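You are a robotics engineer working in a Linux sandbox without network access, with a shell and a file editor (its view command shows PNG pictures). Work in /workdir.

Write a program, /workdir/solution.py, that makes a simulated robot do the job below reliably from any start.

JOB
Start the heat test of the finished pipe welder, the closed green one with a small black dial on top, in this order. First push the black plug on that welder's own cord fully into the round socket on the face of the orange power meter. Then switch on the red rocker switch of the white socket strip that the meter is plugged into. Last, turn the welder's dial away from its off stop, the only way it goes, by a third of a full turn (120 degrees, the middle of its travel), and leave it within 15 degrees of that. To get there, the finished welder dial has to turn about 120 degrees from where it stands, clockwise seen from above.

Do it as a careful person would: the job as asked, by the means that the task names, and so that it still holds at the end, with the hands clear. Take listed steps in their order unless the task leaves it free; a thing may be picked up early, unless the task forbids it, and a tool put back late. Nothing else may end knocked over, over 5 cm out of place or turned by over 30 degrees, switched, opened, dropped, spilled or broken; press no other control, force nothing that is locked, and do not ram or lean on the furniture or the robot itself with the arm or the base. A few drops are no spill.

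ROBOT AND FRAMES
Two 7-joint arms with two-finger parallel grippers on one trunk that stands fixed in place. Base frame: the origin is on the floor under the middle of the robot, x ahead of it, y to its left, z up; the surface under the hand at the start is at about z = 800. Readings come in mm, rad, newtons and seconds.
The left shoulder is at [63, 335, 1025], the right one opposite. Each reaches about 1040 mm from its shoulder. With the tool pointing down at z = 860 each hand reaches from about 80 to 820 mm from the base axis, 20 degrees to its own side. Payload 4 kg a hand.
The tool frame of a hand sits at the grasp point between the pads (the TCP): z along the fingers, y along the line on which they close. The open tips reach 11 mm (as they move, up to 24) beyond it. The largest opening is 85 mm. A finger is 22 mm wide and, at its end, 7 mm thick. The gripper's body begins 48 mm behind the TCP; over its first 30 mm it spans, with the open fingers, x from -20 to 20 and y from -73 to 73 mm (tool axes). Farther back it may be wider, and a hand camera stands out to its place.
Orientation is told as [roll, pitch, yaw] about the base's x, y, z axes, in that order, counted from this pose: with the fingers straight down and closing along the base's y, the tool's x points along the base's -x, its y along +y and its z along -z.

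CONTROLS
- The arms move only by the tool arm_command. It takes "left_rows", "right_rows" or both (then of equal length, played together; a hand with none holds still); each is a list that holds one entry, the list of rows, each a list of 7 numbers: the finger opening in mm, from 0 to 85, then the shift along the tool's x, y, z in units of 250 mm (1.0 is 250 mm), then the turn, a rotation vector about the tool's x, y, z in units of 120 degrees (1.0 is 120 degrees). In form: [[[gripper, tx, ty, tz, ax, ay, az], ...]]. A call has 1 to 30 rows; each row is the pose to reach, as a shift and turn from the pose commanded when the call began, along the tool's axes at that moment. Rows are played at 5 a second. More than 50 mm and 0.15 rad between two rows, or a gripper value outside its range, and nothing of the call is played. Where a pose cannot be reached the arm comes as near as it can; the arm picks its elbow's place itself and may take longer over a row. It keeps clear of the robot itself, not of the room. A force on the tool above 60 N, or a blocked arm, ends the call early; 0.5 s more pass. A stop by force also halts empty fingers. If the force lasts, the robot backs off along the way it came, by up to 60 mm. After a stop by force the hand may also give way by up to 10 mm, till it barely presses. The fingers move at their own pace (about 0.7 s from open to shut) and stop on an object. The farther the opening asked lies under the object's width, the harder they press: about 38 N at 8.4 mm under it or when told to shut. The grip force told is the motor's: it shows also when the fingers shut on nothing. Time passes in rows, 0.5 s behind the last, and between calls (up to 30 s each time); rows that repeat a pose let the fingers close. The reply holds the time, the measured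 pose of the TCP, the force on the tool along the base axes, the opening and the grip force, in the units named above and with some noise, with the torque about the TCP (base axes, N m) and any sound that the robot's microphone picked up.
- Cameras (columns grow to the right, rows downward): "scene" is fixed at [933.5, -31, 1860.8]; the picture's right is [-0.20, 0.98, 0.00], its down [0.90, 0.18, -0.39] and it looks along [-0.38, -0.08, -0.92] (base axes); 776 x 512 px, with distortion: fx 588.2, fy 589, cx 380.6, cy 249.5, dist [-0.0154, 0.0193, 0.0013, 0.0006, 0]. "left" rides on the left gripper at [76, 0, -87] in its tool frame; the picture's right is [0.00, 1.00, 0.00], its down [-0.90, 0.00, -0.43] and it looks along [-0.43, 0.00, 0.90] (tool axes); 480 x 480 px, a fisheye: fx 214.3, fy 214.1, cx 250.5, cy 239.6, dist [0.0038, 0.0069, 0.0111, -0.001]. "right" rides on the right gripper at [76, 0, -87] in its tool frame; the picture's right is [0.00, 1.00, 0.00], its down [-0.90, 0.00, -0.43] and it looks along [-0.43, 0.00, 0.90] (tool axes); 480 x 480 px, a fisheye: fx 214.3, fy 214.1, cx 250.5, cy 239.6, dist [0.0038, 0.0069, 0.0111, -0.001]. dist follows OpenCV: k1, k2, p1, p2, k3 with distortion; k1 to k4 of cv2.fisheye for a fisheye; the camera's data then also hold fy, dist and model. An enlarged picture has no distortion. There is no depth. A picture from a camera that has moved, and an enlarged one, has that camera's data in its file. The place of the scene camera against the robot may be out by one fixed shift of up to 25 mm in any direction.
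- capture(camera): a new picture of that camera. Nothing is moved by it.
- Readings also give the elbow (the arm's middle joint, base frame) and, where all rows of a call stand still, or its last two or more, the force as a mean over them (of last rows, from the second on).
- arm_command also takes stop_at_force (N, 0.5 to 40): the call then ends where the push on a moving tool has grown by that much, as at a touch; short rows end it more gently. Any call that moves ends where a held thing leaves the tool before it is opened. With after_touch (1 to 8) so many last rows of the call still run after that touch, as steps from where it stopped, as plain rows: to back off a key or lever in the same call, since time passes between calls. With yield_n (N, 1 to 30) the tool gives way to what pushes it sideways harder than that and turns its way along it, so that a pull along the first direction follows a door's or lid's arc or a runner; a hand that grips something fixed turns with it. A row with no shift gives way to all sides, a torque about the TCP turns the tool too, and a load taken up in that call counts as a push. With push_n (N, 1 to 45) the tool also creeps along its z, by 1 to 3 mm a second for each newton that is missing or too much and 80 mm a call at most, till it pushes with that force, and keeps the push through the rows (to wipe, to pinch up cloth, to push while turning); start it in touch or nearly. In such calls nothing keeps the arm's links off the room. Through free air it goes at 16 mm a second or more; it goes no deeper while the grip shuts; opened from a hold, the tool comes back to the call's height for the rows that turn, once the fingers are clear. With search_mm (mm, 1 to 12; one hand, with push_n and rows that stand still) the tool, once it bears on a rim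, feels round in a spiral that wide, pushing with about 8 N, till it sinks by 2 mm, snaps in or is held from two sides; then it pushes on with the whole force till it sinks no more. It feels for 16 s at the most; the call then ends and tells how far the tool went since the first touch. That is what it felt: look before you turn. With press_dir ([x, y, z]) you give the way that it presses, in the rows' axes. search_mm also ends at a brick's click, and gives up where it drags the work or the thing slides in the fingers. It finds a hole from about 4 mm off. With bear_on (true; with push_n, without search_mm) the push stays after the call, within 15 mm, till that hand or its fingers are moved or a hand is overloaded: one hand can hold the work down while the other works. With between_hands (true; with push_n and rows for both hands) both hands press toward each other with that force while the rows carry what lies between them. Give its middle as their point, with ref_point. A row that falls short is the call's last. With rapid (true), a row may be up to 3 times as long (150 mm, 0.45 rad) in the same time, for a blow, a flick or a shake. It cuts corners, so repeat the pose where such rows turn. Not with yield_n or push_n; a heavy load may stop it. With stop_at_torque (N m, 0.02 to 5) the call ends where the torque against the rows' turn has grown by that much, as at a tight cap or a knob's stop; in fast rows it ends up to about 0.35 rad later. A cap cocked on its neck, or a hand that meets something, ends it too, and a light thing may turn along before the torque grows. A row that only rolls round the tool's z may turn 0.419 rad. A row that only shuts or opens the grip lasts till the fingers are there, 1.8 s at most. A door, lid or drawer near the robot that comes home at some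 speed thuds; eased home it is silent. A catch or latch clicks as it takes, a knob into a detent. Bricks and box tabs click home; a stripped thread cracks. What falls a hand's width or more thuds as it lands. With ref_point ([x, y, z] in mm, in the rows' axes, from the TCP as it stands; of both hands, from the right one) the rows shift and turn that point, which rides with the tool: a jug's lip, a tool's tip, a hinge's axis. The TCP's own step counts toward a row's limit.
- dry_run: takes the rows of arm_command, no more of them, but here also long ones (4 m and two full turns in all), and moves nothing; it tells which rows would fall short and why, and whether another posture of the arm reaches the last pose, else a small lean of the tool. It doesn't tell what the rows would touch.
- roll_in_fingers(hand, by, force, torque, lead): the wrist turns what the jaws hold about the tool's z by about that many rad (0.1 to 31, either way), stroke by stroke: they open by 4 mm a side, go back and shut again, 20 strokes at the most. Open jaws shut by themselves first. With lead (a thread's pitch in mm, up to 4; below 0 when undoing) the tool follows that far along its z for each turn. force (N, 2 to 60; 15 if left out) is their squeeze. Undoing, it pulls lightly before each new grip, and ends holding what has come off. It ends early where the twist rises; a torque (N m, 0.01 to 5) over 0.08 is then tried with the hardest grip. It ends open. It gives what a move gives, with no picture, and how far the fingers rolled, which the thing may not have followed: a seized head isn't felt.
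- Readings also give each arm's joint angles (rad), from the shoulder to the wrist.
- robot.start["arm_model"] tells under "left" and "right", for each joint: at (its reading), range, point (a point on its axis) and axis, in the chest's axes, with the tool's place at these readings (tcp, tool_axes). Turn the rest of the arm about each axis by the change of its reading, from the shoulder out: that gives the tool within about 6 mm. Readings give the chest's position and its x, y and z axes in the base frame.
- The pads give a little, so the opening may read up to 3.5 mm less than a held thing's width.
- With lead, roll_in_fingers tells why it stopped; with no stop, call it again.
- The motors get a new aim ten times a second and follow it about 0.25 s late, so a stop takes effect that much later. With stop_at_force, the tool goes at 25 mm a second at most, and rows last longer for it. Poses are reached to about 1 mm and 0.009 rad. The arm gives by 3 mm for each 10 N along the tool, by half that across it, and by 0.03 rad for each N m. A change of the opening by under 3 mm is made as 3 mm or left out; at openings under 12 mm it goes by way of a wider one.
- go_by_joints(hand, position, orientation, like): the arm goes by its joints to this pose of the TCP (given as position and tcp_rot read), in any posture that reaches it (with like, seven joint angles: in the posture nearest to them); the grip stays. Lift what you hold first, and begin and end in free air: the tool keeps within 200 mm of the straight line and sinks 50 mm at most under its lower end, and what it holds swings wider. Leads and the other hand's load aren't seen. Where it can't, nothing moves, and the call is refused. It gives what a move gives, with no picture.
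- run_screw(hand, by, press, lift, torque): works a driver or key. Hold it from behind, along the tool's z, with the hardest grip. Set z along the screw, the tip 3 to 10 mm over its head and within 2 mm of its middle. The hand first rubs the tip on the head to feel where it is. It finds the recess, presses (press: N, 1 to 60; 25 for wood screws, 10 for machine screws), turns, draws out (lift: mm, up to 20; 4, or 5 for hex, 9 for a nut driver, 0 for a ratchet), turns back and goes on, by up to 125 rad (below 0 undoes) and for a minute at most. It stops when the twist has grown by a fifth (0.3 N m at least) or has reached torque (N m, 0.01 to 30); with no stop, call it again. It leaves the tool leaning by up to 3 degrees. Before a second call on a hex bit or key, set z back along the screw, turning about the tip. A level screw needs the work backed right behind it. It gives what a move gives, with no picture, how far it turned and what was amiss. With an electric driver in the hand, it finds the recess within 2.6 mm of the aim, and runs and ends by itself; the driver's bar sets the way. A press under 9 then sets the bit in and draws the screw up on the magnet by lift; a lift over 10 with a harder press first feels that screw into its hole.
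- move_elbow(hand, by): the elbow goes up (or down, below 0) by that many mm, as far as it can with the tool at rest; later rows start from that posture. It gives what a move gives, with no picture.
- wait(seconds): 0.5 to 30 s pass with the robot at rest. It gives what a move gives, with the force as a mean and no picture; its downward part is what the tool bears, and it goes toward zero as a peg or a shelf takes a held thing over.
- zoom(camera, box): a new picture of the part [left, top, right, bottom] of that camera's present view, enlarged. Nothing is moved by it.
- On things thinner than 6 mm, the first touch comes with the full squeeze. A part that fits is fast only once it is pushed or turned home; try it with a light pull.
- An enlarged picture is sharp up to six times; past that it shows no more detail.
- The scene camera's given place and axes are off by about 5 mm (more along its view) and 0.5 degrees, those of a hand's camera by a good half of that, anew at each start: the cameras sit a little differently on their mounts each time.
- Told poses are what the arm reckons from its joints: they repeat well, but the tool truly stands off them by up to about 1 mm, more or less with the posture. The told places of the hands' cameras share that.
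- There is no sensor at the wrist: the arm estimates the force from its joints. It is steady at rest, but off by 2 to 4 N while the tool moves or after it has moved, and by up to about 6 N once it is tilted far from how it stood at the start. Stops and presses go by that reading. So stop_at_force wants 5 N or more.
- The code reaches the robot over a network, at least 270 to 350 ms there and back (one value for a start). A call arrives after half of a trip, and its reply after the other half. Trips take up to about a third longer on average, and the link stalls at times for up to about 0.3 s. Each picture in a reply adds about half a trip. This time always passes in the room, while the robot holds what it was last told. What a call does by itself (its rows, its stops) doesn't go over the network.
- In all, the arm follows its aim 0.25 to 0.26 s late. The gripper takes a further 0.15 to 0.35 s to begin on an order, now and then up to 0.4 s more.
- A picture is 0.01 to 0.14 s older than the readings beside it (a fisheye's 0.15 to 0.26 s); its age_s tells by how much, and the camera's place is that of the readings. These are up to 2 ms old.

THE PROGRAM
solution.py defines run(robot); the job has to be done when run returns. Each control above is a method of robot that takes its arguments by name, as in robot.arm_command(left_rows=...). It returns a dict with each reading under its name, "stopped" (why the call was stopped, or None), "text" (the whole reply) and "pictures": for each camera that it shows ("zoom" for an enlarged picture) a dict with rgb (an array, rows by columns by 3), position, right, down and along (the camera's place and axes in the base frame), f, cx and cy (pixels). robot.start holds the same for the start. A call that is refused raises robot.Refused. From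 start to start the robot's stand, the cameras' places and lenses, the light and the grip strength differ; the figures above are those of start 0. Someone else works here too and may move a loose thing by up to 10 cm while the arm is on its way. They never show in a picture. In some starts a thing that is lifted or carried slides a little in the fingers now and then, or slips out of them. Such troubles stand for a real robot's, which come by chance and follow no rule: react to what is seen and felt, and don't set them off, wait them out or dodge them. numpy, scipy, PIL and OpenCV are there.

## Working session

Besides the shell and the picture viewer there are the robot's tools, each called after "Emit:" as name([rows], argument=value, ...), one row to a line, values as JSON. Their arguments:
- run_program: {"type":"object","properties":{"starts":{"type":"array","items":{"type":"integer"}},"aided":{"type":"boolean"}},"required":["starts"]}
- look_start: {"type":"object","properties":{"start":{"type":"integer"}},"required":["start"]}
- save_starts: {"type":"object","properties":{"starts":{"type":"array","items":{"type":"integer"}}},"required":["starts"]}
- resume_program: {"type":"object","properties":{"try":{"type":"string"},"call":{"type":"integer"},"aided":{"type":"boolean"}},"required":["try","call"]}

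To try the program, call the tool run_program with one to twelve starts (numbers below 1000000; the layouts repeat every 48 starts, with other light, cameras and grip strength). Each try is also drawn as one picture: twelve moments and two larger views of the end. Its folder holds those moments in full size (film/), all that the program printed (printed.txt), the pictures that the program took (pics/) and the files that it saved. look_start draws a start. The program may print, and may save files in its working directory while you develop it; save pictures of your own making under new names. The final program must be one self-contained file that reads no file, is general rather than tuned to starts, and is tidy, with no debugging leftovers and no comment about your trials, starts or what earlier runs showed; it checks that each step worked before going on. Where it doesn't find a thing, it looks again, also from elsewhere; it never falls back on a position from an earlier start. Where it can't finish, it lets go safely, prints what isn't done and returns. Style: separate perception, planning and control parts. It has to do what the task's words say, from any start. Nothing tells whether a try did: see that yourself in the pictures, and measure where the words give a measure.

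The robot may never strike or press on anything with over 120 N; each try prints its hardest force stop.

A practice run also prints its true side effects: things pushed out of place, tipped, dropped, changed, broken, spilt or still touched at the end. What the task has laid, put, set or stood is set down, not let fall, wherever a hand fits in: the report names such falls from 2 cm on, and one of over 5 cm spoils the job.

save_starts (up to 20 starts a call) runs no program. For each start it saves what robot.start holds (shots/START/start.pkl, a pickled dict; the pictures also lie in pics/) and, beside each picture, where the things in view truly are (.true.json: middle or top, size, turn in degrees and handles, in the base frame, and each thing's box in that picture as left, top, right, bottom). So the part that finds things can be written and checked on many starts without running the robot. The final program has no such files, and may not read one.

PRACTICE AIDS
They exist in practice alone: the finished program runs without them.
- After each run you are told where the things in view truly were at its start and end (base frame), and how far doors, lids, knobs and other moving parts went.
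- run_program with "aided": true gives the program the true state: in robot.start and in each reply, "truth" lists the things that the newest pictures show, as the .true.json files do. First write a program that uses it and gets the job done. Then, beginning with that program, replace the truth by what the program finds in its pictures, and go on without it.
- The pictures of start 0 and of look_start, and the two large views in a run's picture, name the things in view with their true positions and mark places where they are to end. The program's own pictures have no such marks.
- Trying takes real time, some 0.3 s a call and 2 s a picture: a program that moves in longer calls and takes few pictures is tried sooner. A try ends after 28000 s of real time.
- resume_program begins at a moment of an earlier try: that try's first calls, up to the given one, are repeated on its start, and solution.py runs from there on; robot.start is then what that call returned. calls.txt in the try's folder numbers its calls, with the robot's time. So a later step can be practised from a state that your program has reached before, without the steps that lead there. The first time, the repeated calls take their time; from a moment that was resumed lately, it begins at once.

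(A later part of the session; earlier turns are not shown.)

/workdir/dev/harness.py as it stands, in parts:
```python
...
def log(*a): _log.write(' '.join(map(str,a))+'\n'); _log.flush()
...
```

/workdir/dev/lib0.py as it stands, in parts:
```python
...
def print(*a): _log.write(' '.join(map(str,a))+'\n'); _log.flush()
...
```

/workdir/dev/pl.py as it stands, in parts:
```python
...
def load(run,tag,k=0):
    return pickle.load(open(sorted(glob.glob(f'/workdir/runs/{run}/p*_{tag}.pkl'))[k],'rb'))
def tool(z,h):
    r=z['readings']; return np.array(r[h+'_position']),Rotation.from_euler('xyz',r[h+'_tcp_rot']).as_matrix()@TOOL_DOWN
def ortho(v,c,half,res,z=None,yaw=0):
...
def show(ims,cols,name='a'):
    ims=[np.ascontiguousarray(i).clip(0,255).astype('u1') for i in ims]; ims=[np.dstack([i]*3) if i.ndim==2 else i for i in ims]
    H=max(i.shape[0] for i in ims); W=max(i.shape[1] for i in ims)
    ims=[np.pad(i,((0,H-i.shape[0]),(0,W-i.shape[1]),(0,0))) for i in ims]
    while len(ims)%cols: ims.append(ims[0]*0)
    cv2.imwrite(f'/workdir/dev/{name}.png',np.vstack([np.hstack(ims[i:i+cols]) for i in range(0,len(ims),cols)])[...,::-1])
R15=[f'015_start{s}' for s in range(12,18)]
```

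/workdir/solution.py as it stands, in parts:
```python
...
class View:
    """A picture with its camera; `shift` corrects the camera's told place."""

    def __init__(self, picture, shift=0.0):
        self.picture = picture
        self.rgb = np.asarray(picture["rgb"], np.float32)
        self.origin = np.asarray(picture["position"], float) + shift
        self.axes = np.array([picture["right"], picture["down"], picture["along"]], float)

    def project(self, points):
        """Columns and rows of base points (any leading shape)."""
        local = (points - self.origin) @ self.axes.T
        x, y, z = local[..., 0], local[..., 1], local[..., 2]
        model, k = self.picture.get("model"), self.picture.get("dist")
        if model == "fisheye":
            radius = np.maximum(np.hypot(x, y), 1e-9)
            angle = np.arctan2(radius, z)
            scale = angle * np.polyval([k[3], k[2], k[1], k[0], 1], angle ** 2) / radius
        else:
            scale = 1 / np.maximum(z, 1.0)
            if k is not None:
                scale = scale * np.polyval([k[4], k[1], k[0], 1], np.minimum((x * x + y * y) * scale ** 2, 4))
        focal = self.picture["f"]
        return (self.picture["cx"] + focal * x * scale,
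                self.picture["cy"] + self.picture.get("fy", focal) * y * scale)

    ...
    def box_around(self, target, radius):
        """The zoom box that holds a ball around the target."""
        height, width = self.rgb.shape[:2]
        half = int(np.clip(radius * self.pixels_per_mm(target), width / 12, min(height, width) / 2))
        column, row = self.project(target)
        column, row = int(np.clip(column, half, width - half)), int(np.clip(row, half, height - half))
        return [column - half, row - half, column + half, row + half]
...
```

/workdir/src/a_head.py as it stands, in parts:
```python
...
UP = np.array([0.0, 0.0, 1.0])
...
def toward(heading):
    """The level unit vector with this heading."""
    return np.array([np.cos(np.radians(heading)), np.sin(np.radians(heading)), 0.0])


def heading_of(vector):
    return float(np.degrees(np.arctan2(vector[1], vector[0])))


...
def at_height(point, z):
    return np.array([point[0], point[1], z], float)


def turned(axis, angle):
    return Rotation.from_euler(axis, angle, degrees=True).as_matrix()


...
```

View /workdir/dev/a.png

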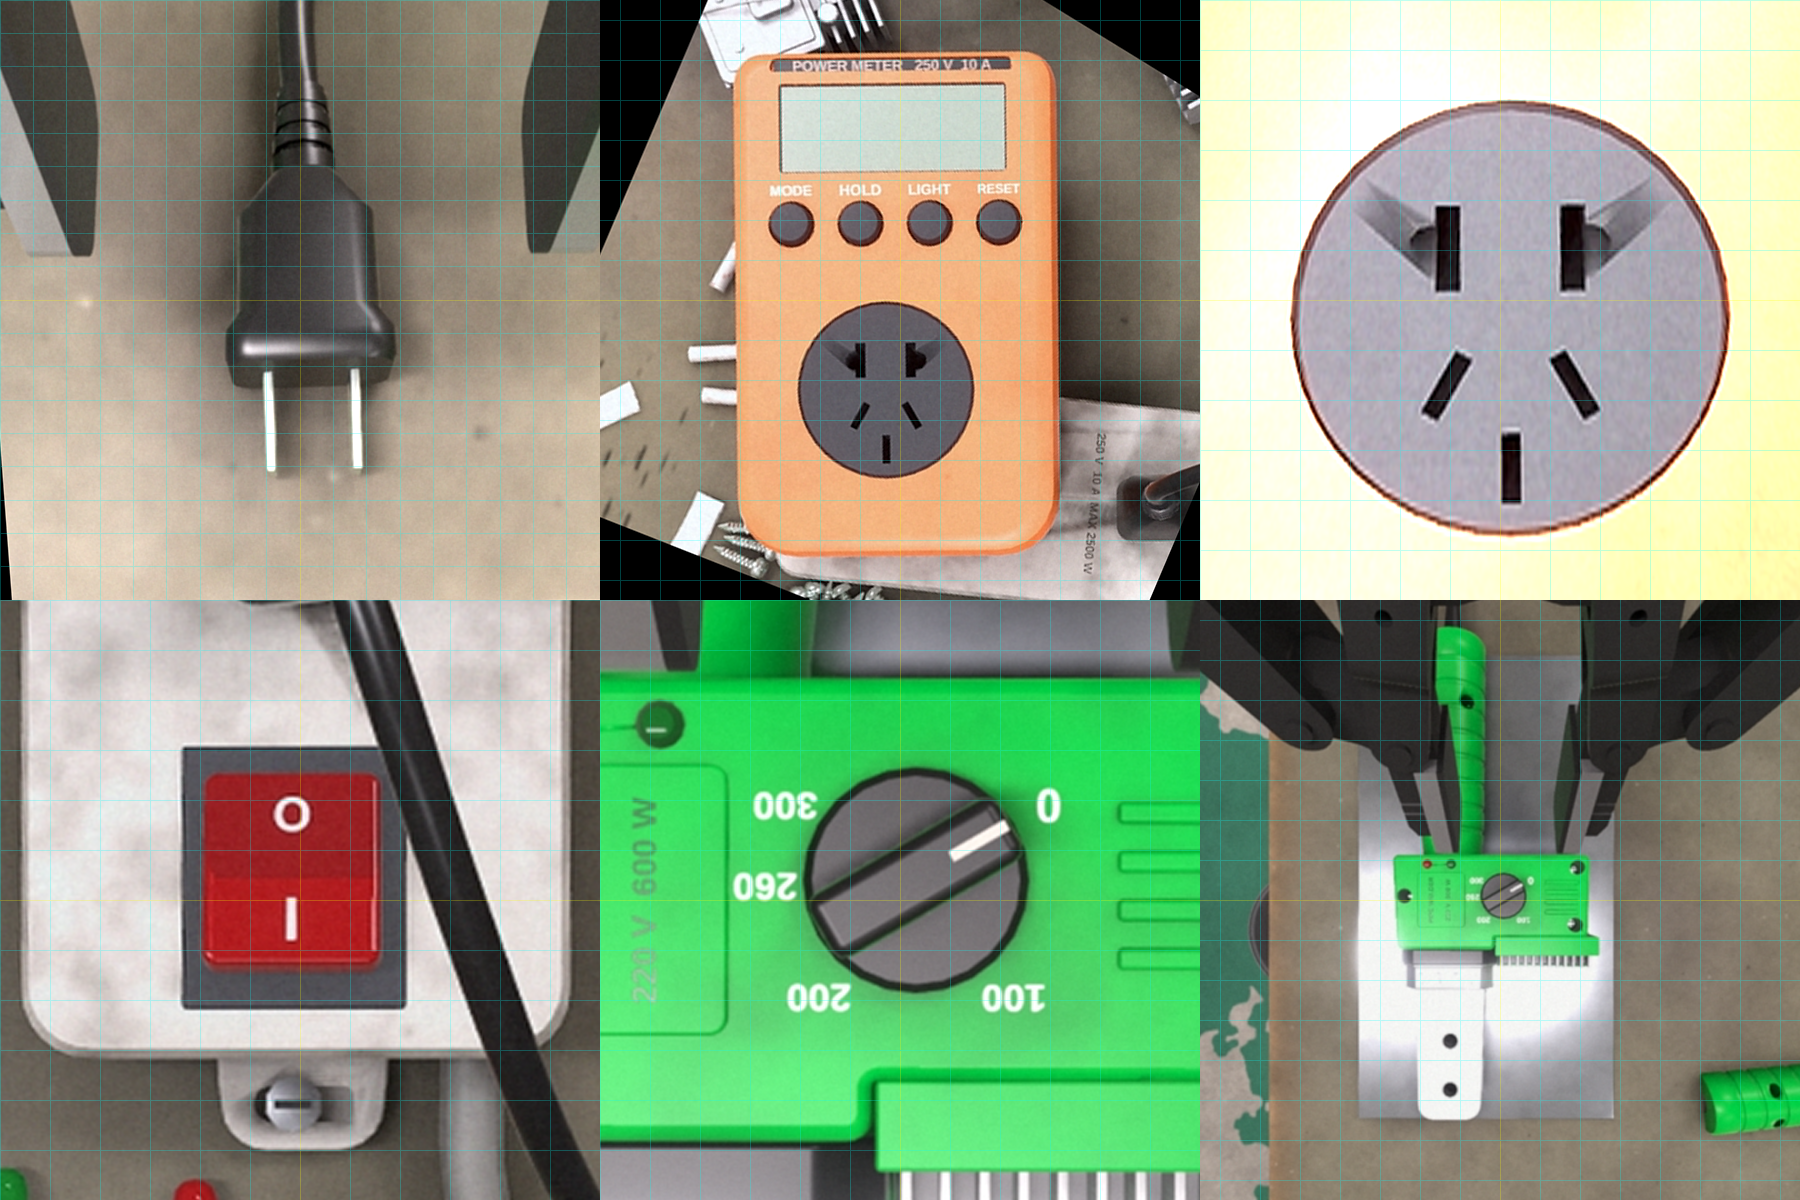

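```bash
cd /workdir; cat > src/b0_view.py <<'E'


# ======================================================================================
# Perception: pictures
# ======================================================================================

def brightness(rgb):
    """Log of the strongest colour, so that differences do not depend on the exposure."""
    return np.log(rgb.max(axis=-1) + 12.0)


def is_green(rgb):
    red, green, blue = np.moveaxis(rgb, -1, 0)
    return green > 1.3 * np.maximum(red, blue) + 8


def is_orange(rgb):
    red, green, blue = np.moveaxis(rgb, -1, 0)
    return (red > 1.2 * green + 8) & (green > 1.08 * blue) & (red > 1.55 * blue + 10)


def is_red(rgb):
    red, green, blue = np.moveaxis(rgb, -1, 0)
    return (red > 1.7 * green + 15) & (red > 1.7 * blue + 15) & (green < 1.35 * blue + 12)


def is_grey(rgb):
    return np.ptp(rgb, axis=-1) < 0.3 * rgb.max(axis=-1) + 12


class View:
    """A picture with its camera; `shift` corrects the camera's told place."""

    def __init__(self, picture, shift=0.0):
        self.picture = picture
        self.rgb = np.asarray(picture["rgb"], np.float32)
        self.origin = np.asarray(picture["position"], float) + shift
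        self.axes = np.array([picture["right"], picture["down"], picture["along"]], float)

    def project(self, points):
        """Columns and rows of base points (any leading shape)."""
        local = (points - self.origin) @ self.axes.T
        x, y, z = local[..., 0], local[..., 1], local[..., 2]
        k = self.picture.get("dist")
        if self.picture.get("model") == "fisheye":
            radius = np.maximum(np.hypot(x, y), 1e-9)
            angle = np.arctan2(radius, z)
            scale = angle * np.polyval([k[3], k[2], k[1], k[0], 1], angle ** 2) / radius
        else:
            scale = 1 / np.maximum(z, 1.0)
            if k is not None:
                scale = scale * np.polyval([k[4], k[1], k[0], 1], np.minimum((x * x + y * y) * scale ** 2, 1.5))
        focal = self.picture["f"]
        return (self.picture["cx"] + focal * x * scale,
                self.picture["cy"] + self.picture.get("fy", focal) * y * scale)

    def ray_to(self, point):
        return (point - self.origin) / np.linalg.norm(point - self.origin)

    def pixels_per_mm(self, point):
        return self.picture["f"] / np.linalg.norm(point - self.origin)

    def box_around(self, target, radius):
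        """The zoom box that holds a ball around the target."""
        height, width = self.rgb.shape[:2]
        half = int(np.clip(radius * self.pixels_per_mm(target), width / 12, min(height, width) / 2))
        column, row = self.project(target)
        column, row = int(np.clip(column, half, width - half)), int(np.clip(row, half, height - half))
        return [column - half, row - half, column + half, row + half]


class Chart:
    """A view redrawn from straight above on the level plane through `centre`.
    Rows run along the base's x (turned by `heading`), columns along its y."""

    def __init__(self, view, centre, half, cell, heading=0.0):
        self.cell = cell
        offsets = np.arange(-half, half + cell / 2, cell)
        self.points = (centre + offsets[:, None, None] * toward(heading)
                       + offsets[None, :, None] * toward(heading + 90))
        columns, rows = (part.astype(np.float32) for part in view.project(self.points))
        source = cv2.GaussianBlur(view.rgb, (0, 0), max(0.3, 0.4 * cell * view.pixels_per_mm(centre)))
        self.rgb = cv2.remap(source, columns, rows, cv2.INTER_LINEAR, borderMode=cv2.BORDER_REPLICATE)
        height, width = view.rgb.shape[:2]
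        self.seen = (columns >= 0) & (columns <= width - 1) & (rows >= 0) & (rows <= height - 1)
        if view.picture.get("model") == "fisheye":
            self.seen &= np.hypot(columns - view.picture["cx"], rows - view.picture["cy"]) < 0.48 * height

    def distance_from(self, point):
        return np.hypot(self.points[..., 0] - point[0], self.points[..., 1] - point[1])

    def cell_at(self, point):
        return np.unravel_index(np.argmin(self.distance_from(point)), self.seen.shape)

    def brush(self, radius, hole=-1.0):
        offsets = np.arange(-int(radius / self.cell), int(radius / self.cell) + 1) * self.cell
        distance = np.hypot(offsets[:, None], offsets[None, :])
        return ((distance <= radius) & (distance > hole)).astype(np.uint8)

    def share(self, mask, radius, hole=-1.0):
        """For each cell, the share of the disc or ring around it that the mask covers."""
        brush = self.brush(radius, hole).astype(np.float32)
        return cv2.filter2D((mask & self.seen).astype(np.float32), -1, brush / brush.sum(),
                            borderType=cv2.BORDER_CONSTANT)

    def peaks(self, score, least, apart, count=4):
        """The cells of the best separate peaks."""
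        score, found = np.where(self.seen, score, -1.0), []
        while len(found) < count and score.max() > least:
            found.append(np.unravel_index(np.argmax(score), score.shape))
            score[self.distance_from(self.points[found[-1]]) < apart] = -1.0
        return found


# ======================================================================================
# Perception: fitting outlines
# ======================================================================================

@dataclass(frozen=True)
class Found:
    """Where a thing is: its origin, its own axes (columns) and how well its outline matched."""
    origin: np.ndarray
    axes: np.ndarray
    score: float = 0.0

    @property
    def heading(self):
        return heading_of(self.axes[:, 0])

    def point(self, x=0.0, y=0.0, z=0.0):
        return self.origin + self.axes @ [x, y, z]


class Outline:
    """Samples along a thing's edges, in the thing's own axes. Each has the direction of its
    brighter side, the room on its dark and bright sides, and whether the contrast may flip."""

    def __init__(self):
        self.samples = np.zeros((0, 9))

    points = property(lambda self: self.samples[:, 0:3])
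    normals = property(lambda self: self.samples[:, 3:6])

    def _add(self, points, normals, room, either):
        columns = [np.broadcast_to(part, (len(points), np.shape(part)[-1]))
                   for part in (points, normals, room, [either])]
        self.samples = np.vstack([self.samples, np.hstack(columns)])
        return self

    def edge(self, start, end, bright, count, room=(9, 9), either=False, mirrored=False):
        """A straight edge; `mirrored` adds its twin on the other side of y = 0."""
        along = np.subtract(end, start) / np.linalg.norm(np.subtract(end, start))
        normal = bright - np.dot(bright, along) * along
        points = np.linspace(start, end, 2 * count + 1)[1::2]
        for flip in ([1, 1, 1], [1, -1, 1])[:1 + mirrored]:
            self._add(points * flip, normal / np.linalg.norm(normal) * flip, room, either)
        return self

    def dark_bar(self, centre, heading, length, width, count, mirrored=False):
        along, across = toward(heading), toward(heading + 90)
        for out, run, depth, span, n in ((across, along, width, length, count), (along, across, length, width, 2)):
            for sign in (1, -1):
                middle = centre + sign * out * depth / 2
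                self.edge(middle - run * span / 2, middle + run * span / 2, sign * out, n,
                          room=(depth / 2, 9), mirrored=mirrored)
        return self

    def dark_disc(self, centre, radius, count):
        normals = np.array([toward(angle) for angle in np.arange(count) * 360 / count])
        return self._add(centre + radius * normals, normals, (radius, 9), False)

    def contrasts(self, view, image, origins, axes, reach):
        """The brightness step across each sample, for each of several placings."""
        values = []
        for column, sign in ((7, 1), (6, -1)):
            probes = self.points + sign * self.normals * np.minimum(reach, self.samples[:, column:column + 1])
            columns, rows = view.project(origins[:, None] + probes @ axes.transpose(0, 2, 1))
            values.append(map_coordinates(image, [rows, columns], order=1, mode="nearest"))
        steps = values[0] - values[1]
        return np.where(self.samples[:, 8] > 0, np.abs(steps), steps)


def fit(view, outline, guess, shifts, turn, reaches=(1.2, 0.6, 0.3)):
    """Moves the guess by up to each of `shifts` and turns it by up to the rotation vector
    `turn`, either way, until the outline lies on the picture's edges."""
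    moves = np.array([[*shift, 0, 0, 0] for shift in shifts] + [[0, 0, 0, *turn]], float)
    moves = moves[moves.any(axis=1)]

    def placings(amounts):
        change = np.atleast_2d(amounts) @ moves
        return (guess.origin + change[:, :3],
                Rotation.from_rotvec(change[:, 3:], degrees=True).as_matrix() @ guess.axes)

    def pixels(amounts):
        origins, axes = placings(amounts)
        return np.stack(view.project(origins[:, None] + outline.points @ axes.transpose(0, 2, 1)), -1)

    scale = view.pixels_per_mm(guess.origin)
    travel = np.linalg.norm(pixels(np.eye(len(moves))) - pixels(np.zeros(len(moves))), axis=-1).max(axis=1) / scale
    levels = [(cv2.GaussianBlur(brightness(view.rgb), (0, 0), max(0.6, 0.5 * reach * scale)),
               max(reach, 0.8 / scale)) for reach in reaches]

    def scores(amounts, level):
        image, reach = levels[level]
        return np.tanh(outline.contrasts(view, image, *placings(amounts), reach) / 0.45).mean(axis=1)

    def refined(amounts, level):
        simplex = np.vstack([amounts, amounts + np.diag(0.5 * levels[level][1] / travel)])
        result = minimize(lambda a: np.sum(np.maximum(np.abs(a) - 1.2, 0)) - scores(a, level)[0], amounts,
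                          method="Nelder-Mead", options=dict(initial_simplex=simplex, xatol=2e-3, fatol=1e-4))
        return result.x

    grid = np.array(list(product(*(np.linspace(-1, 1, 2 * int(t / reaches[0] + 0.99) + 1) for t in travel))))
    coarse = np.concatenate([scores(part, 0) for part in np.array_split(grid, len(grid) // 2000 + 1)])
    tries = []
    for _ in range(3):
        amounts = grid[np.argmax(coarse)]
        coarse[np.abs((grid - amounts) * travel).max(axis=1) < 1.6 * reaches[0]] = -1
        for level in range(len(levels)):
            amounts = refined(amounts, level)
        tries.append(amounts)
    final = scores(np.array(tries), len(levels) - 1)
    origins, axes = placings(tries[int(np.argmax(final))])
    return Found(origins[0], axes[0], float(final.max()))


def level_shifts(span):
    return [span * toward(0), span * toward(90)]


def sight_shifts(view, point, across, depth):
    """Shifts across and along the line of sight."""
    ray = view.ray_to(point)
    sideways = np.cross(view.axes[1], ray)
    sideways /= np.linalg.norm(sideways)
    return [across * sideways, across * np.cross(ray, sideways), depth * ray]
E
cat > src/b1_perception.py <<'E'


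# ======================================================================================
# Perception: the things
# ======================================================================================

X, Y = toward(0), toward(90)
PLUG_WIDTH, PLUG_THICKNESS, PIN_LENGTH, PIN_PITCH = 24.0, 16.0, 16.0, 12.7


def finger_outline(opening):
    tip, inner = 21.0, opening / 2
    return (Outline()
            .edge([-11, inner, tip - 25], [-11, inner, tip], -Y, 12, mirrored=True)
            .edge([-11, inner, tip], [11, inner, tip], -Y, 10, mirrored=True)
            .edge([11, inner, tip], [11, inner + 7, tip], UP, 10, either=True, mirrored=True))


def find_mount_error(view, position, axes, opening):
    found = fit(view, finger_outline(opening), Found(position, axes),
                sight_shifts(view, position + 20 * axes[:, 2], 9, 14), np.zeros(3), (1.0, 0.5, 0.25))
    return axes.T @ (position - found.origin), found.score


def socket_outline():
    return (Outline().dark_disc(7 * X, 22.0, 48)
            .dark_bar(PIN_PITCH / 2 * Y, 0, 8.6, 2.4, 4, mirrored=True)
            .dark_bar(13.7 * X + 6.45 * Y, 30, 7.2, 1.9, 3, mirrored=True)
            .dark_bar(22 * X, 0, 7.1, 1.9, 3))


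def plug_outline(sight=-UP):
    """The lying plug; origin in the middle of its face, x along the pins."""
    front, back = (6.0, -6.0) if sight[0] > 0 else (-6.0, 6.0)
    outline = Outline().edge([0, -10, front], [0, 10, front], X, 6)
    side = [(-1, 12), (-6.5, 12), (-10, 10), (-24, 9.6), (-30.3, 4.4), (-43, 3.5)]
    for (x0, y0), (x1, y1) in zip(side, side[1:]):
        outline.edge([x0, y0, 0], [x1, y1, 0], Y, int((x0 - x1) / 2) + 1, room=(y1, 9), mirrored=True)
    return outline
E
cat > dev/t_fing.py <<'E'
exec(open('/workdir/dev/pl.py').read())
def draw(v,o,f,gain=1.5):
    im=(v.rgb*gain).clip(0,255).astype('u1').copy(); u,w=v.project(f.origin+o.points@f.axes.T)
    for a,b in zip(u,w): cv2.circle(im,(int(a*8),int(b*8)),8,(255,0,255),-1,cv2.LINE_AA,3)
    return im
if __name__=='__main__':
  ims=[]
  for r in R15:
    for h in('right','left'):
        z=load(r,h+'_fing1'); v=View(z); p,R=tool(z,h); w=z['readings'][h+'_grip_width']; t=time.time()
        e,s=find_mount_error(v,p,R,w); z0=load(r,h+'_fing0'); e0,s0=find_mount_error(View(z0),*tool(z0,h),z0['readings'][h+'_grip_width'])
        msg=''
        if h=='left':
            for tag in('hovA','hovB','far_meter'):
                z2=load(r,tag); m=np.array(z2['truth']['power meter']['centre']); s_=at_height(m+[5.3,-15.3,0],857); R2=tool(z2,h)[1]; v2=View(z2,R2@e)
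                f=fit(v2,socket_outline(),Found(s_,turned('z',-67)),sight_shifts(v2,s_,8,10),5*UP); msg+=f' {tag} {f.origin-s_} {f.heading:.1f} {f.score:.2f}'
        print(r[4:],h,w,e,round(s,2),e0,round(s0,2),msg)
        if r in R15[:2]: ims.append(draw(v,finger_outline(w),Found(p-R@e,R)))
  show(ims,4)
E
time python dev/t_fing.py
```

```text
start12 right 50.5 [ 3.2 -0.5 -1.3] 0.46 [ 4.3 -1.3 -3.5] 0.33 
start12 left 50.5 [ 3.3  0.  -4.7] 0.54 [ 2.7 -0.2 -6.2] 0.35  hovA [-2.1  3.8 -2.6] -67.0 0.93 hovB [-2.4  4.6 -2.6] -66.7 0.88 far_meter [1.9 1.8 1.4] -66.6 0.89
start13 right 50.5 [ 0.3 -0.2  5.8] 0.45 [-1.  -0.2  3.6] 0.39 
start13 left 50.5 [ 5.6 -0.3 -2.5] 0.45 [ 5.1 -0.2 -3.6] 0.3  hovA [-1.6  2.1 -2.2] -66.6 0.84 hovB [-1.5  2.7 -2.4] -66.6 0.84 far_meter [3.3 0.7 0.3] -66.5 0.80
start14 right 50.5 [3.1 1.1 2. ] 0.44 [2.7 0.7 2.4] 0.33 
start14 left 50.5 [ 4.2 -3.  -2.9] 0.62 [-14.1   5.2   6.9] 0.35  hovA [-2.3  3.1 -0.6] -66.5 0.96 hovB [-2.2  3.1 -1.1] -67.2 0.92 far_meter [1.8 2.7 3.6] -66.6 0.91
start15 right 50.4 [ 0.2 -2.  11.3] 0.44 [ 0.1 -2.2 10. ] 0.41 
start15 left 50.4 [2.5 1.2 0.1] 0.6 [ 2.6  1.5 -0.3] 0.33  hovA [-2.3  2.  -0.5] -66.5 0.91 hovB [-2.3  3.  -0.6] -67.1 0.86 far_meter [ 0.6 -0.6  2. ] -66.4 0.86
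start16 right 50.4 [ 1.9 -1.   3.3] 0.45 [ 1.9 -1.5  4.4] 0.35 
start16 left 50.4 [1.7 0.4 5.4] 0.5 [1.5 0.4 2.7] 0.35  hovA [-1.3  2.5 -3.6] -66.9 0.93 hovB [-0.9  3.  -2.9] -67.2 0.86 far_meter [ 2.3 -0.1  1.1] -66.7 0.89
start17 right 50.4 [-2.3  0.7  2.5] 0.44 [-3.5  1.3 -0.2] 0.42 
start17 left 50.4 [-0.7  2.6  3.7] 0.53 [ 4.   4.1 -3.8] 0.33  hovA [-1.6  3.3 -0.8] -67.2 0.96 hovB [-1.6  2.8 -1.7] -66.6 0.87 far_meter [1.5 0.9 3.2] -66.5 0.93
real	0m8.735s
user	0m8.084s
sys	0m0.585s
```

View /workdir/dev/a.png

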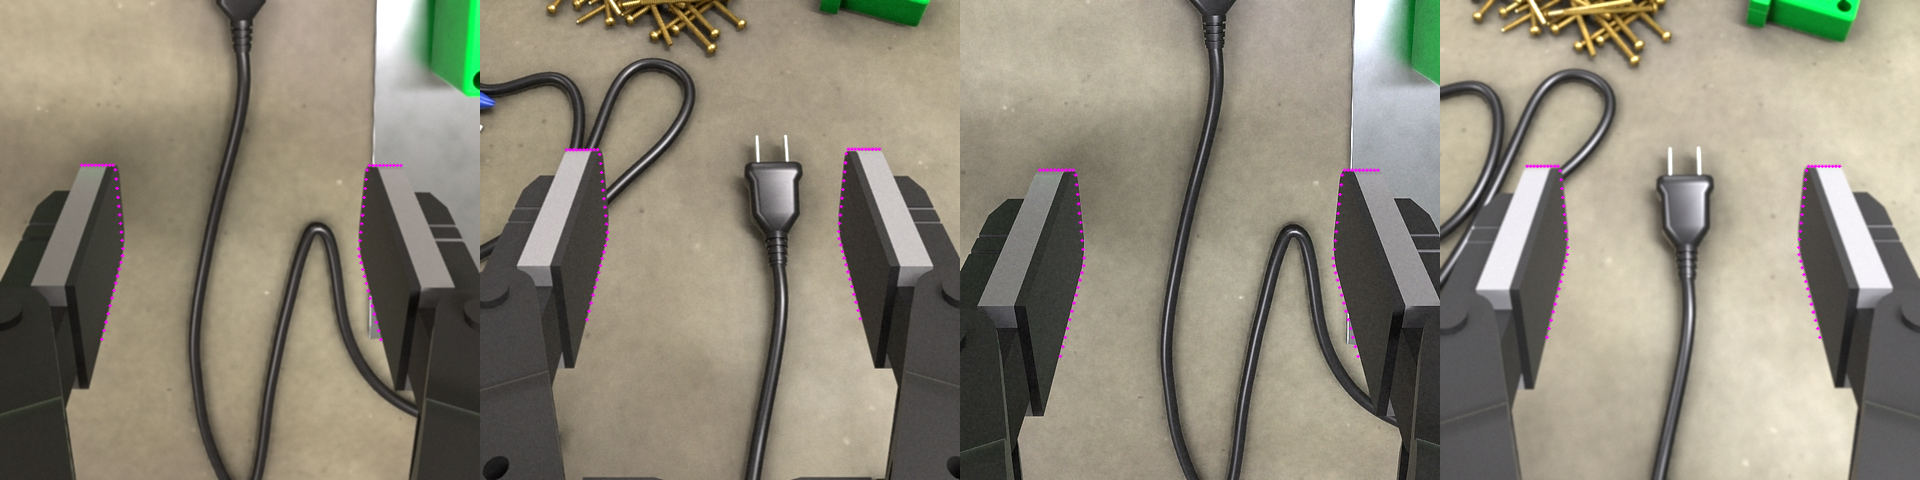

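```bash
cd /workdir; ls; ls src dev; wc -l src/* dev/*.py; cat src/a_head.py src/b0_view.py
```

```text
dev
pics
runs
shots
solution.py
src
start0
dev:
a.png
b.png
collect.py
dialtest.py
exp.py
harness.py
lib0.py
lib1.py
lib2.py
log.txt
mont.py
pl.py
sheet.py
t_fing.py
top.py

src:
a_head.py
b0_view.py
b1_perception.py
c_reach.py
d_control.py
   78 src/a_head.py
  236 src/b0_view.py
   39 src/b1_perception.py
   30 src/c_reach.py
  130 src/d_control.py
   63 dev/collect.py
   14 dev/dialtest.py
   10 dev/exp.py
   35 dev/harness.py
   70 dev/lib0.py
   55 dev/lib1.py
    4 dev/lib2.py
    8 dev/mont.py
   20 dev/pl.py
    8 dev/sheet.py
   19 dev/t_fing.py
   17 dev/top.py
  836 total
"""Starts the heat test of the pipe welder: plug in, switch the strip on, turn the dial.

Parts: geometry, perception (pictures -> poses of things), planning (poses of things ->
poses of the hands), control (poses of the hands -> robot calls) and the job itself.
Lengths are in mm, angles in degrees, forces in N.
"""
from dataclasses import dataclass, replace
from itertools import product

import cv2
import numpy as np
from scipy.ndimage import map_coordinates
from scipy.optimize import minimize
from scipy.sparse import coo_matrix
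from scipy.sparse.csgraph import dijkstra
from scipy.spatial.transform import Rotation


class JobError(Exception):
    """A step cannot be completed."""


# ======================================================================================
# Geometry
# ======================================================================================

UP = np.array([0.0, 0.0, 1.0])
TOOL_DOWN = np.diag([-1.0, 1.0, -1.0])
BENCH_Z = 800.0


def wrap(angle):
    return (angle + 180.0) % 360.0 - 180.0


def toward(heading):
    """The level unit vector with this heading."""
    return np.array([np.cos(np.radians(heading)), np.sin(np.radians(heading)), 0.0])


def heading_of(vector):
    return float(np.degrees(np.arctan2(vector[1], vector[0])))


def level_distance(a, b):
    return float(np.hypot(a[0] - b[0], a[1] - b[1]))


def at_height(point, z):
    return np.array([point[0], point[1], z], float)


def turned(axis, angle):
    return Rotation.from_euler(axis, angle, degrees=True).as_matrix()


@dataclass(frozen=True)
class Pose:
    """A tool pose. The camera's side faces `heading`, the fingers lean that way by `lean`,
    and `cant` is a further small turn about the base axes (a rotation vector)."""
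    position: np.ndarray
    heading: float
    lean: float = 0.0
    cant: tuple = (0.0, 0.0, 0.0)

    @property
    def axes(self):
        upright = turned("z", self.heading + 180) @ turned("y", self.lean) @ TOOL_DOWN
        return Rotation.from_rotvec(self.cant, degrees=True).as_matrix() @ upright

    def shifted(self, by):
        return replace(self, position=self.position + by)

    def blend(self, other, share):
        def mix(a, b):
            return np.asarray(a) + share * (np.asarray(b) - np.asarray(a))
        return Pose(mix(self.position, other.position), float(mix(self.heading, other.heading)),
                    float(mix(self.lean, other.lean)), tuple(mix(self.cant, other.cant)))


# ======================================================================================
# Perception: pictures
# ======================================================================================

def brightness(rgb):
    """Log of the strongest colour, so that differences do not depend on the exposure."""
    return np.log(rgb.max(axis=-1) + 12.0)


def is_green(rgb):
    red, green, blue = np.moveaxis(rgb, -1, 0)
    return green > 1.3 * np.maximum(red, blue) + 8


def is_orange(rgb):
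    red, green, blue = np.moveaxis(rgb, -1, 0)
    return (red > 1.2 * green + 8) & (green > 1.08 * blue) & (red > 1.55 * blue + 10)


def is_red(rgb):
    red, green, blue = np.moveaxis(rgb, -1, 0)
    return (red > 1.7 * green + 15) & (red > 1.7 * blue + 15) & (green < 1.35 * blue + 12)


def is_grey(rgb):
    return np.ptp(rgb, axis=-1) < 0.3 * rgb.max(axis=-1) + 12


class View:
    """A picture with its camera; `shift` corrects the camera's told place."""

    def __init__(self, picture, shift=0.0):
        self.picture = picture
        self.rgb = np.asarray(picture["rgb"], np.float32)
        self.origin = np.asarray(picture["position"], float) + shift
        self.axes = np.array([picture["right"], picture["down"], picture["along"]], float)

    def project(self, points):
        """Columns and rows of base points (any leading shape)."""
        local = (points - self.origin) @ self.axes.T
        x, y, z = local[..., 0], local[..., 1], local[..., 2]
        k = self.picture.get("dist")
        if self.picture.get("model") == "fisheye":
            radius = np.maximum(np.hypot(x, y), 1e-9)
            angle = np.arctan2(radius, z)
            scale = angle * np.polyval([k[3], k[2], k[1], k[0], 1], angle ** 2) / radius
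        else:
            scale = 1 / np.maximum(z, 1.0)
            if k is not None:
                scale = scale * np.polyval([k[4], k[1], k[0], 1], np.minimum((x * x + y * y) * scale ** 2, 1.5))
        focal = self.picture["f"]
        return (self.picture["cx"] + focal * x * scale,
                self.picture["cy"] + self.picture.get("fy", focal) * y * scale)

    def ray_to(self, point):
        return (point - self.origin) / np.linalg.norm(point - self.origin)

    def pixels_per_mm(self, point):
        return self.picture["f"] / np.linalg.norm(point - self.origin)

    def box_around(self, target, radius):
        """The zoom box that holds a ball around the target."""
        height, width = self.rgb.shape[:2]
        half = int(np.clip(radius * self.pixels_per_mm(target), width / 12, min(height, width) / 2))
        column, row = self.project(target)
        column, row = int(np.clip(column, half, width - half)), int(np.clip(row, half, height - half))
        return [column - half, row - half, column + half, row + half]


class Chart:
    """A view redrawn from straight above on the level plane through `centre`.
    Rows run along the base's x (turned by `heading`), columns along its y."""

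    def __init__(self, view, centre, half, cell, heading=0.0):
        self.cell = cell
        offsets = np.arange(-half, half + cell / 2, cell)
        self.points = (centre + offsets[:, None, None] * toward(heading)
                       + offsets[None, :, None] * toward(heading + 90))
        columns, rows = (part.astype(np.float32) for part in view.project(self.points))
        source = cv2.GaussianBlur(view.rgb, (0, 0), max(0.3, 0.4 * cell * view.pixels_per_mm(centre)))
        self.rgb = cv2.remap(source, columns, rows, cv2.INTER_LINEAR, borderMode=cv2.BORDER_REPLICATE)
        height, width = view.rgb.shape[:2]
        self.seen = (columns >= 0) & (columns <= width - 1) & (rows >= 0) & (rows <= height - 1)
        if view.picture.get("model") == "fisheye":
            self.seen &= np.hypot(columns - view.picture["cx"], rows - view.picture["cy"]) < 0.48 * height

    def distance_from(self, point):
        return np.hypot(self.points[..., 0] - point[0], self.points[..., 1] - point[1])

    def cell_at(self, point):
        return np.unravel_index(np.argmin(self.distance_from(point)), self.seen.shape)

    def brush(self, radius, hole=-1.0):
        offsets = np.arange(-int(radius / self.cell), int(radius / self.cell) + 1) * self.cell
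        distance = np.hypot(offsets[:, None], offsets[None, :])
        return ((distance <= radius) & (distance > hole)).astype(np.uint8)

    def share(self, mask, radius, hole=-1.0):
        """For each cell, the share of the disc or ring around it that the mask covers."""
        brush = self.brush(radius, hole).astype(np.float32)
        return cv2.filter2D((mask & self.seen).astype(np.float32), -1, brush / brush.sum(),
                            borderType=cv2.BORDER_CONSTANT)

    def peaks(self, score, least, apart, count=4):
        """The cells of the best separate peaks."""
        score, found = np.where(self.seen, score, -1.0), []
        while len(found) < count and score.max() > least:
            found.append(np.unravel_index(np.argmax(score), score.shape))
            score[self.distance_from(self.points[found[-1]]) < apart] = -1.0
        return found


# ======================================================================================
# Perception: fitting outlines
# ======================================================================================

@dataclass(frozen=True)
class Found:
    """Where a thing is: its origin, its own axes (columns) and how well its outline matched."""
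    origin: np.ndarray
    axes: np.ndarray
    score: float = 0.0

    @property
    def heading(self):
        return heading_of(self.axes[:, 0])

    def point(self, x=0.0, y=0.0, z=0.0):
        return self.origin + self.axes @ [x, y, z]


class Outline:
    """Samples along a thing's edges, in the thing's own axes. Each has the direction of its
    brighter side, the room on its dark and bright sides, and whether the contrast may flip."""

    def __init__(self):
        self.samples = np.zeros((0, 9))

    points = property(lambda self: self.samples[:, 0:3])
    normals = property(lambda self: self.samples[:, 3:6])

    def _add(self, points, normals, room, either):
        columns = [np.broadcast_to(part, (len(points), np.shape(part)[-1]))
                   for part in (points, normals, room, [either])]
        self.samples = np.vstack([self.samples, np.hstack(columns)])
        return self

    def edge(self, start, end, bright, count, room=(9, 9), either=False, mirrored=False):
        """A straight edge; `mirrored` adds its twin on the other side of y = 0."""
        along = np.subtract(end, start) / np.linalg.norm(np.subtract(end, start))
        normal = bright - np.dot(bright, along) * along
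        points = np.linspace(start, end, 2 * count + 1)[1::2]
        for flip in ([1, 1, 1], [1, -1, 1])[:1 + mirrored]:
            self._add(points * flip, normal / np.linalg.norm(normal) * flip, room, either)
        return self

    def dark_bar(self, centre, heading, length, width, count, mirrored=False):
        along, across = toward(heading), toward(heading + 90)
        for out, run, depth, span, n in ((across, along, width, length, count), (along, across, length, width, 2)):
            for sign in (1, -1):
                middle = centre + sign * out * depth / 2
                self.edge(middle - run * span / 2, middle + run * span / 2, sign * out, n,
                          room=(depth / 2, 9), mirrored=mirrored)
        return self

    def dark_disc(self, centre, radius, count):
        normals = np.array([toward(angle) for angle in np.arange(count) * 360 / count])
        return self._add(centre + radius * normals, normals, (radius, 9), False)

    def contrasts(self, view, image, origins, axes, reach):
        """The brightness step across each sample, for each of several placings."""
        values = []
        for column, sign in ((7, 1), (6, -1)):
            probes = self.points + sign * self.normals * np.minimum(reach, self.samples[:, column:column + 1])
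            columns, rows = view.project(origins[:, None] + probes @ axes.transpose(0, 2, 1))
            values.append(map_coordinates(image, [rows, columns], order=1, mode="nearest"))
        steps = values[0] - values[1]
        return np.where(self.samples[:, 8] > 0, np.abs(steps), steps)


def fit(view, outline, guess, shifts, turn, reaches=(1.2, 0.6, 0.3)):
    """Moves the guess by up to each of `shifts` and turns it by up to the rotation vector
    `turn`, either way, until the outline lies on the picture's edges."""
    moves = np.array([[*shift, 0, 0, 0] for shift in shifts] + [[0, 0, 0, *turn]], float)
    moves = moves[moves.any(axis=1)]

    def placings(amounts):
        change = np.atleast_2d(amounts) @ moves
        return (guess.origin + change[:, :3],
                Rotation.from_rotvec(change[:, 3:], degrees=True).as_matrix() @ guess.axes)

    def pixels(amounts):
        origins, axes = placings(amounts)
        return np.stack(view.project(origins[:, None] + outline.points @ axes.transpose(0, 2, 1)), -1)

    scale = view.pixels_per_mm(guess.origin)
    travel = np.linalg.norm(pixels(np.eye(len(moves))) - pixels(np.zeros(len(moves))), axis=-1).max(axis=1) / scale
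    levels = [(cv2.GaussianBlur(brightness(view.rgb), (0, 0), max(0.6, 0.5 * reach * scale)),
               max(reach, 0.8 / scale)) for reach in reaches]

    def scores(amounts, level):
        image, reach = levels[level]
        return np.tanh(outline.contrasts(view, image, *placings(amounts), reach) / 0.45).mean(axis=1)

    def refined(amounts, level):
        simplex = np.vstack([amounts, amounts + np.diag(0.5 * levels[level][1] / travel)])
        result = minimize(lambda a: np.sum(np.maximum(np.abs(a) - 1.2, 0)) - scores(a, level)[0], amounts,
                          method="Nelder-Mead", options=dict(initial_simplex=simplex, xatol=2e-3, fatol=1e-4))
        return result.x

    grid = np.array(list(product(*(np.linspace(-1, 1, 2 * int(t / reaches[0] + 0.99) + 1) for t in travel))))
    coarse = np.concatenate([scores(part, 0) for part in np.array_split(grid, len(grid) // 2000 + 1)])
    tries = []
    for _ in range(3):
        amounts = grid[np.argmax(coarse)]
        coarse[np.abs((grid - amounts) * travel).max(axis=1) < 1.6 * reaches[0]] = -1
        for level in range(len(levels)):
            amounts = refined(amounts, level)
        tries.append(amounts)
    final = scores(np.array(tries), len(levels) - 1)
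    origins, axes = placings(tries[int(np.argmax(final))])
    return Found(origins[0], axes[0], float(final.max()))


def level_shifts(span):
    return [span * toward(0), span * toward(90)]


def sight_shifts(view, point, across, depth):
    """Shifts across and along the line of sight."""
    ray = view.ray_to(point)
    sideways = np.cross(view.axes[1], ray)
    sideways /= np.linalg.norm(sideways)
    return [across * sideways, across * np.cross(ray, sideways), depth * ray]
```

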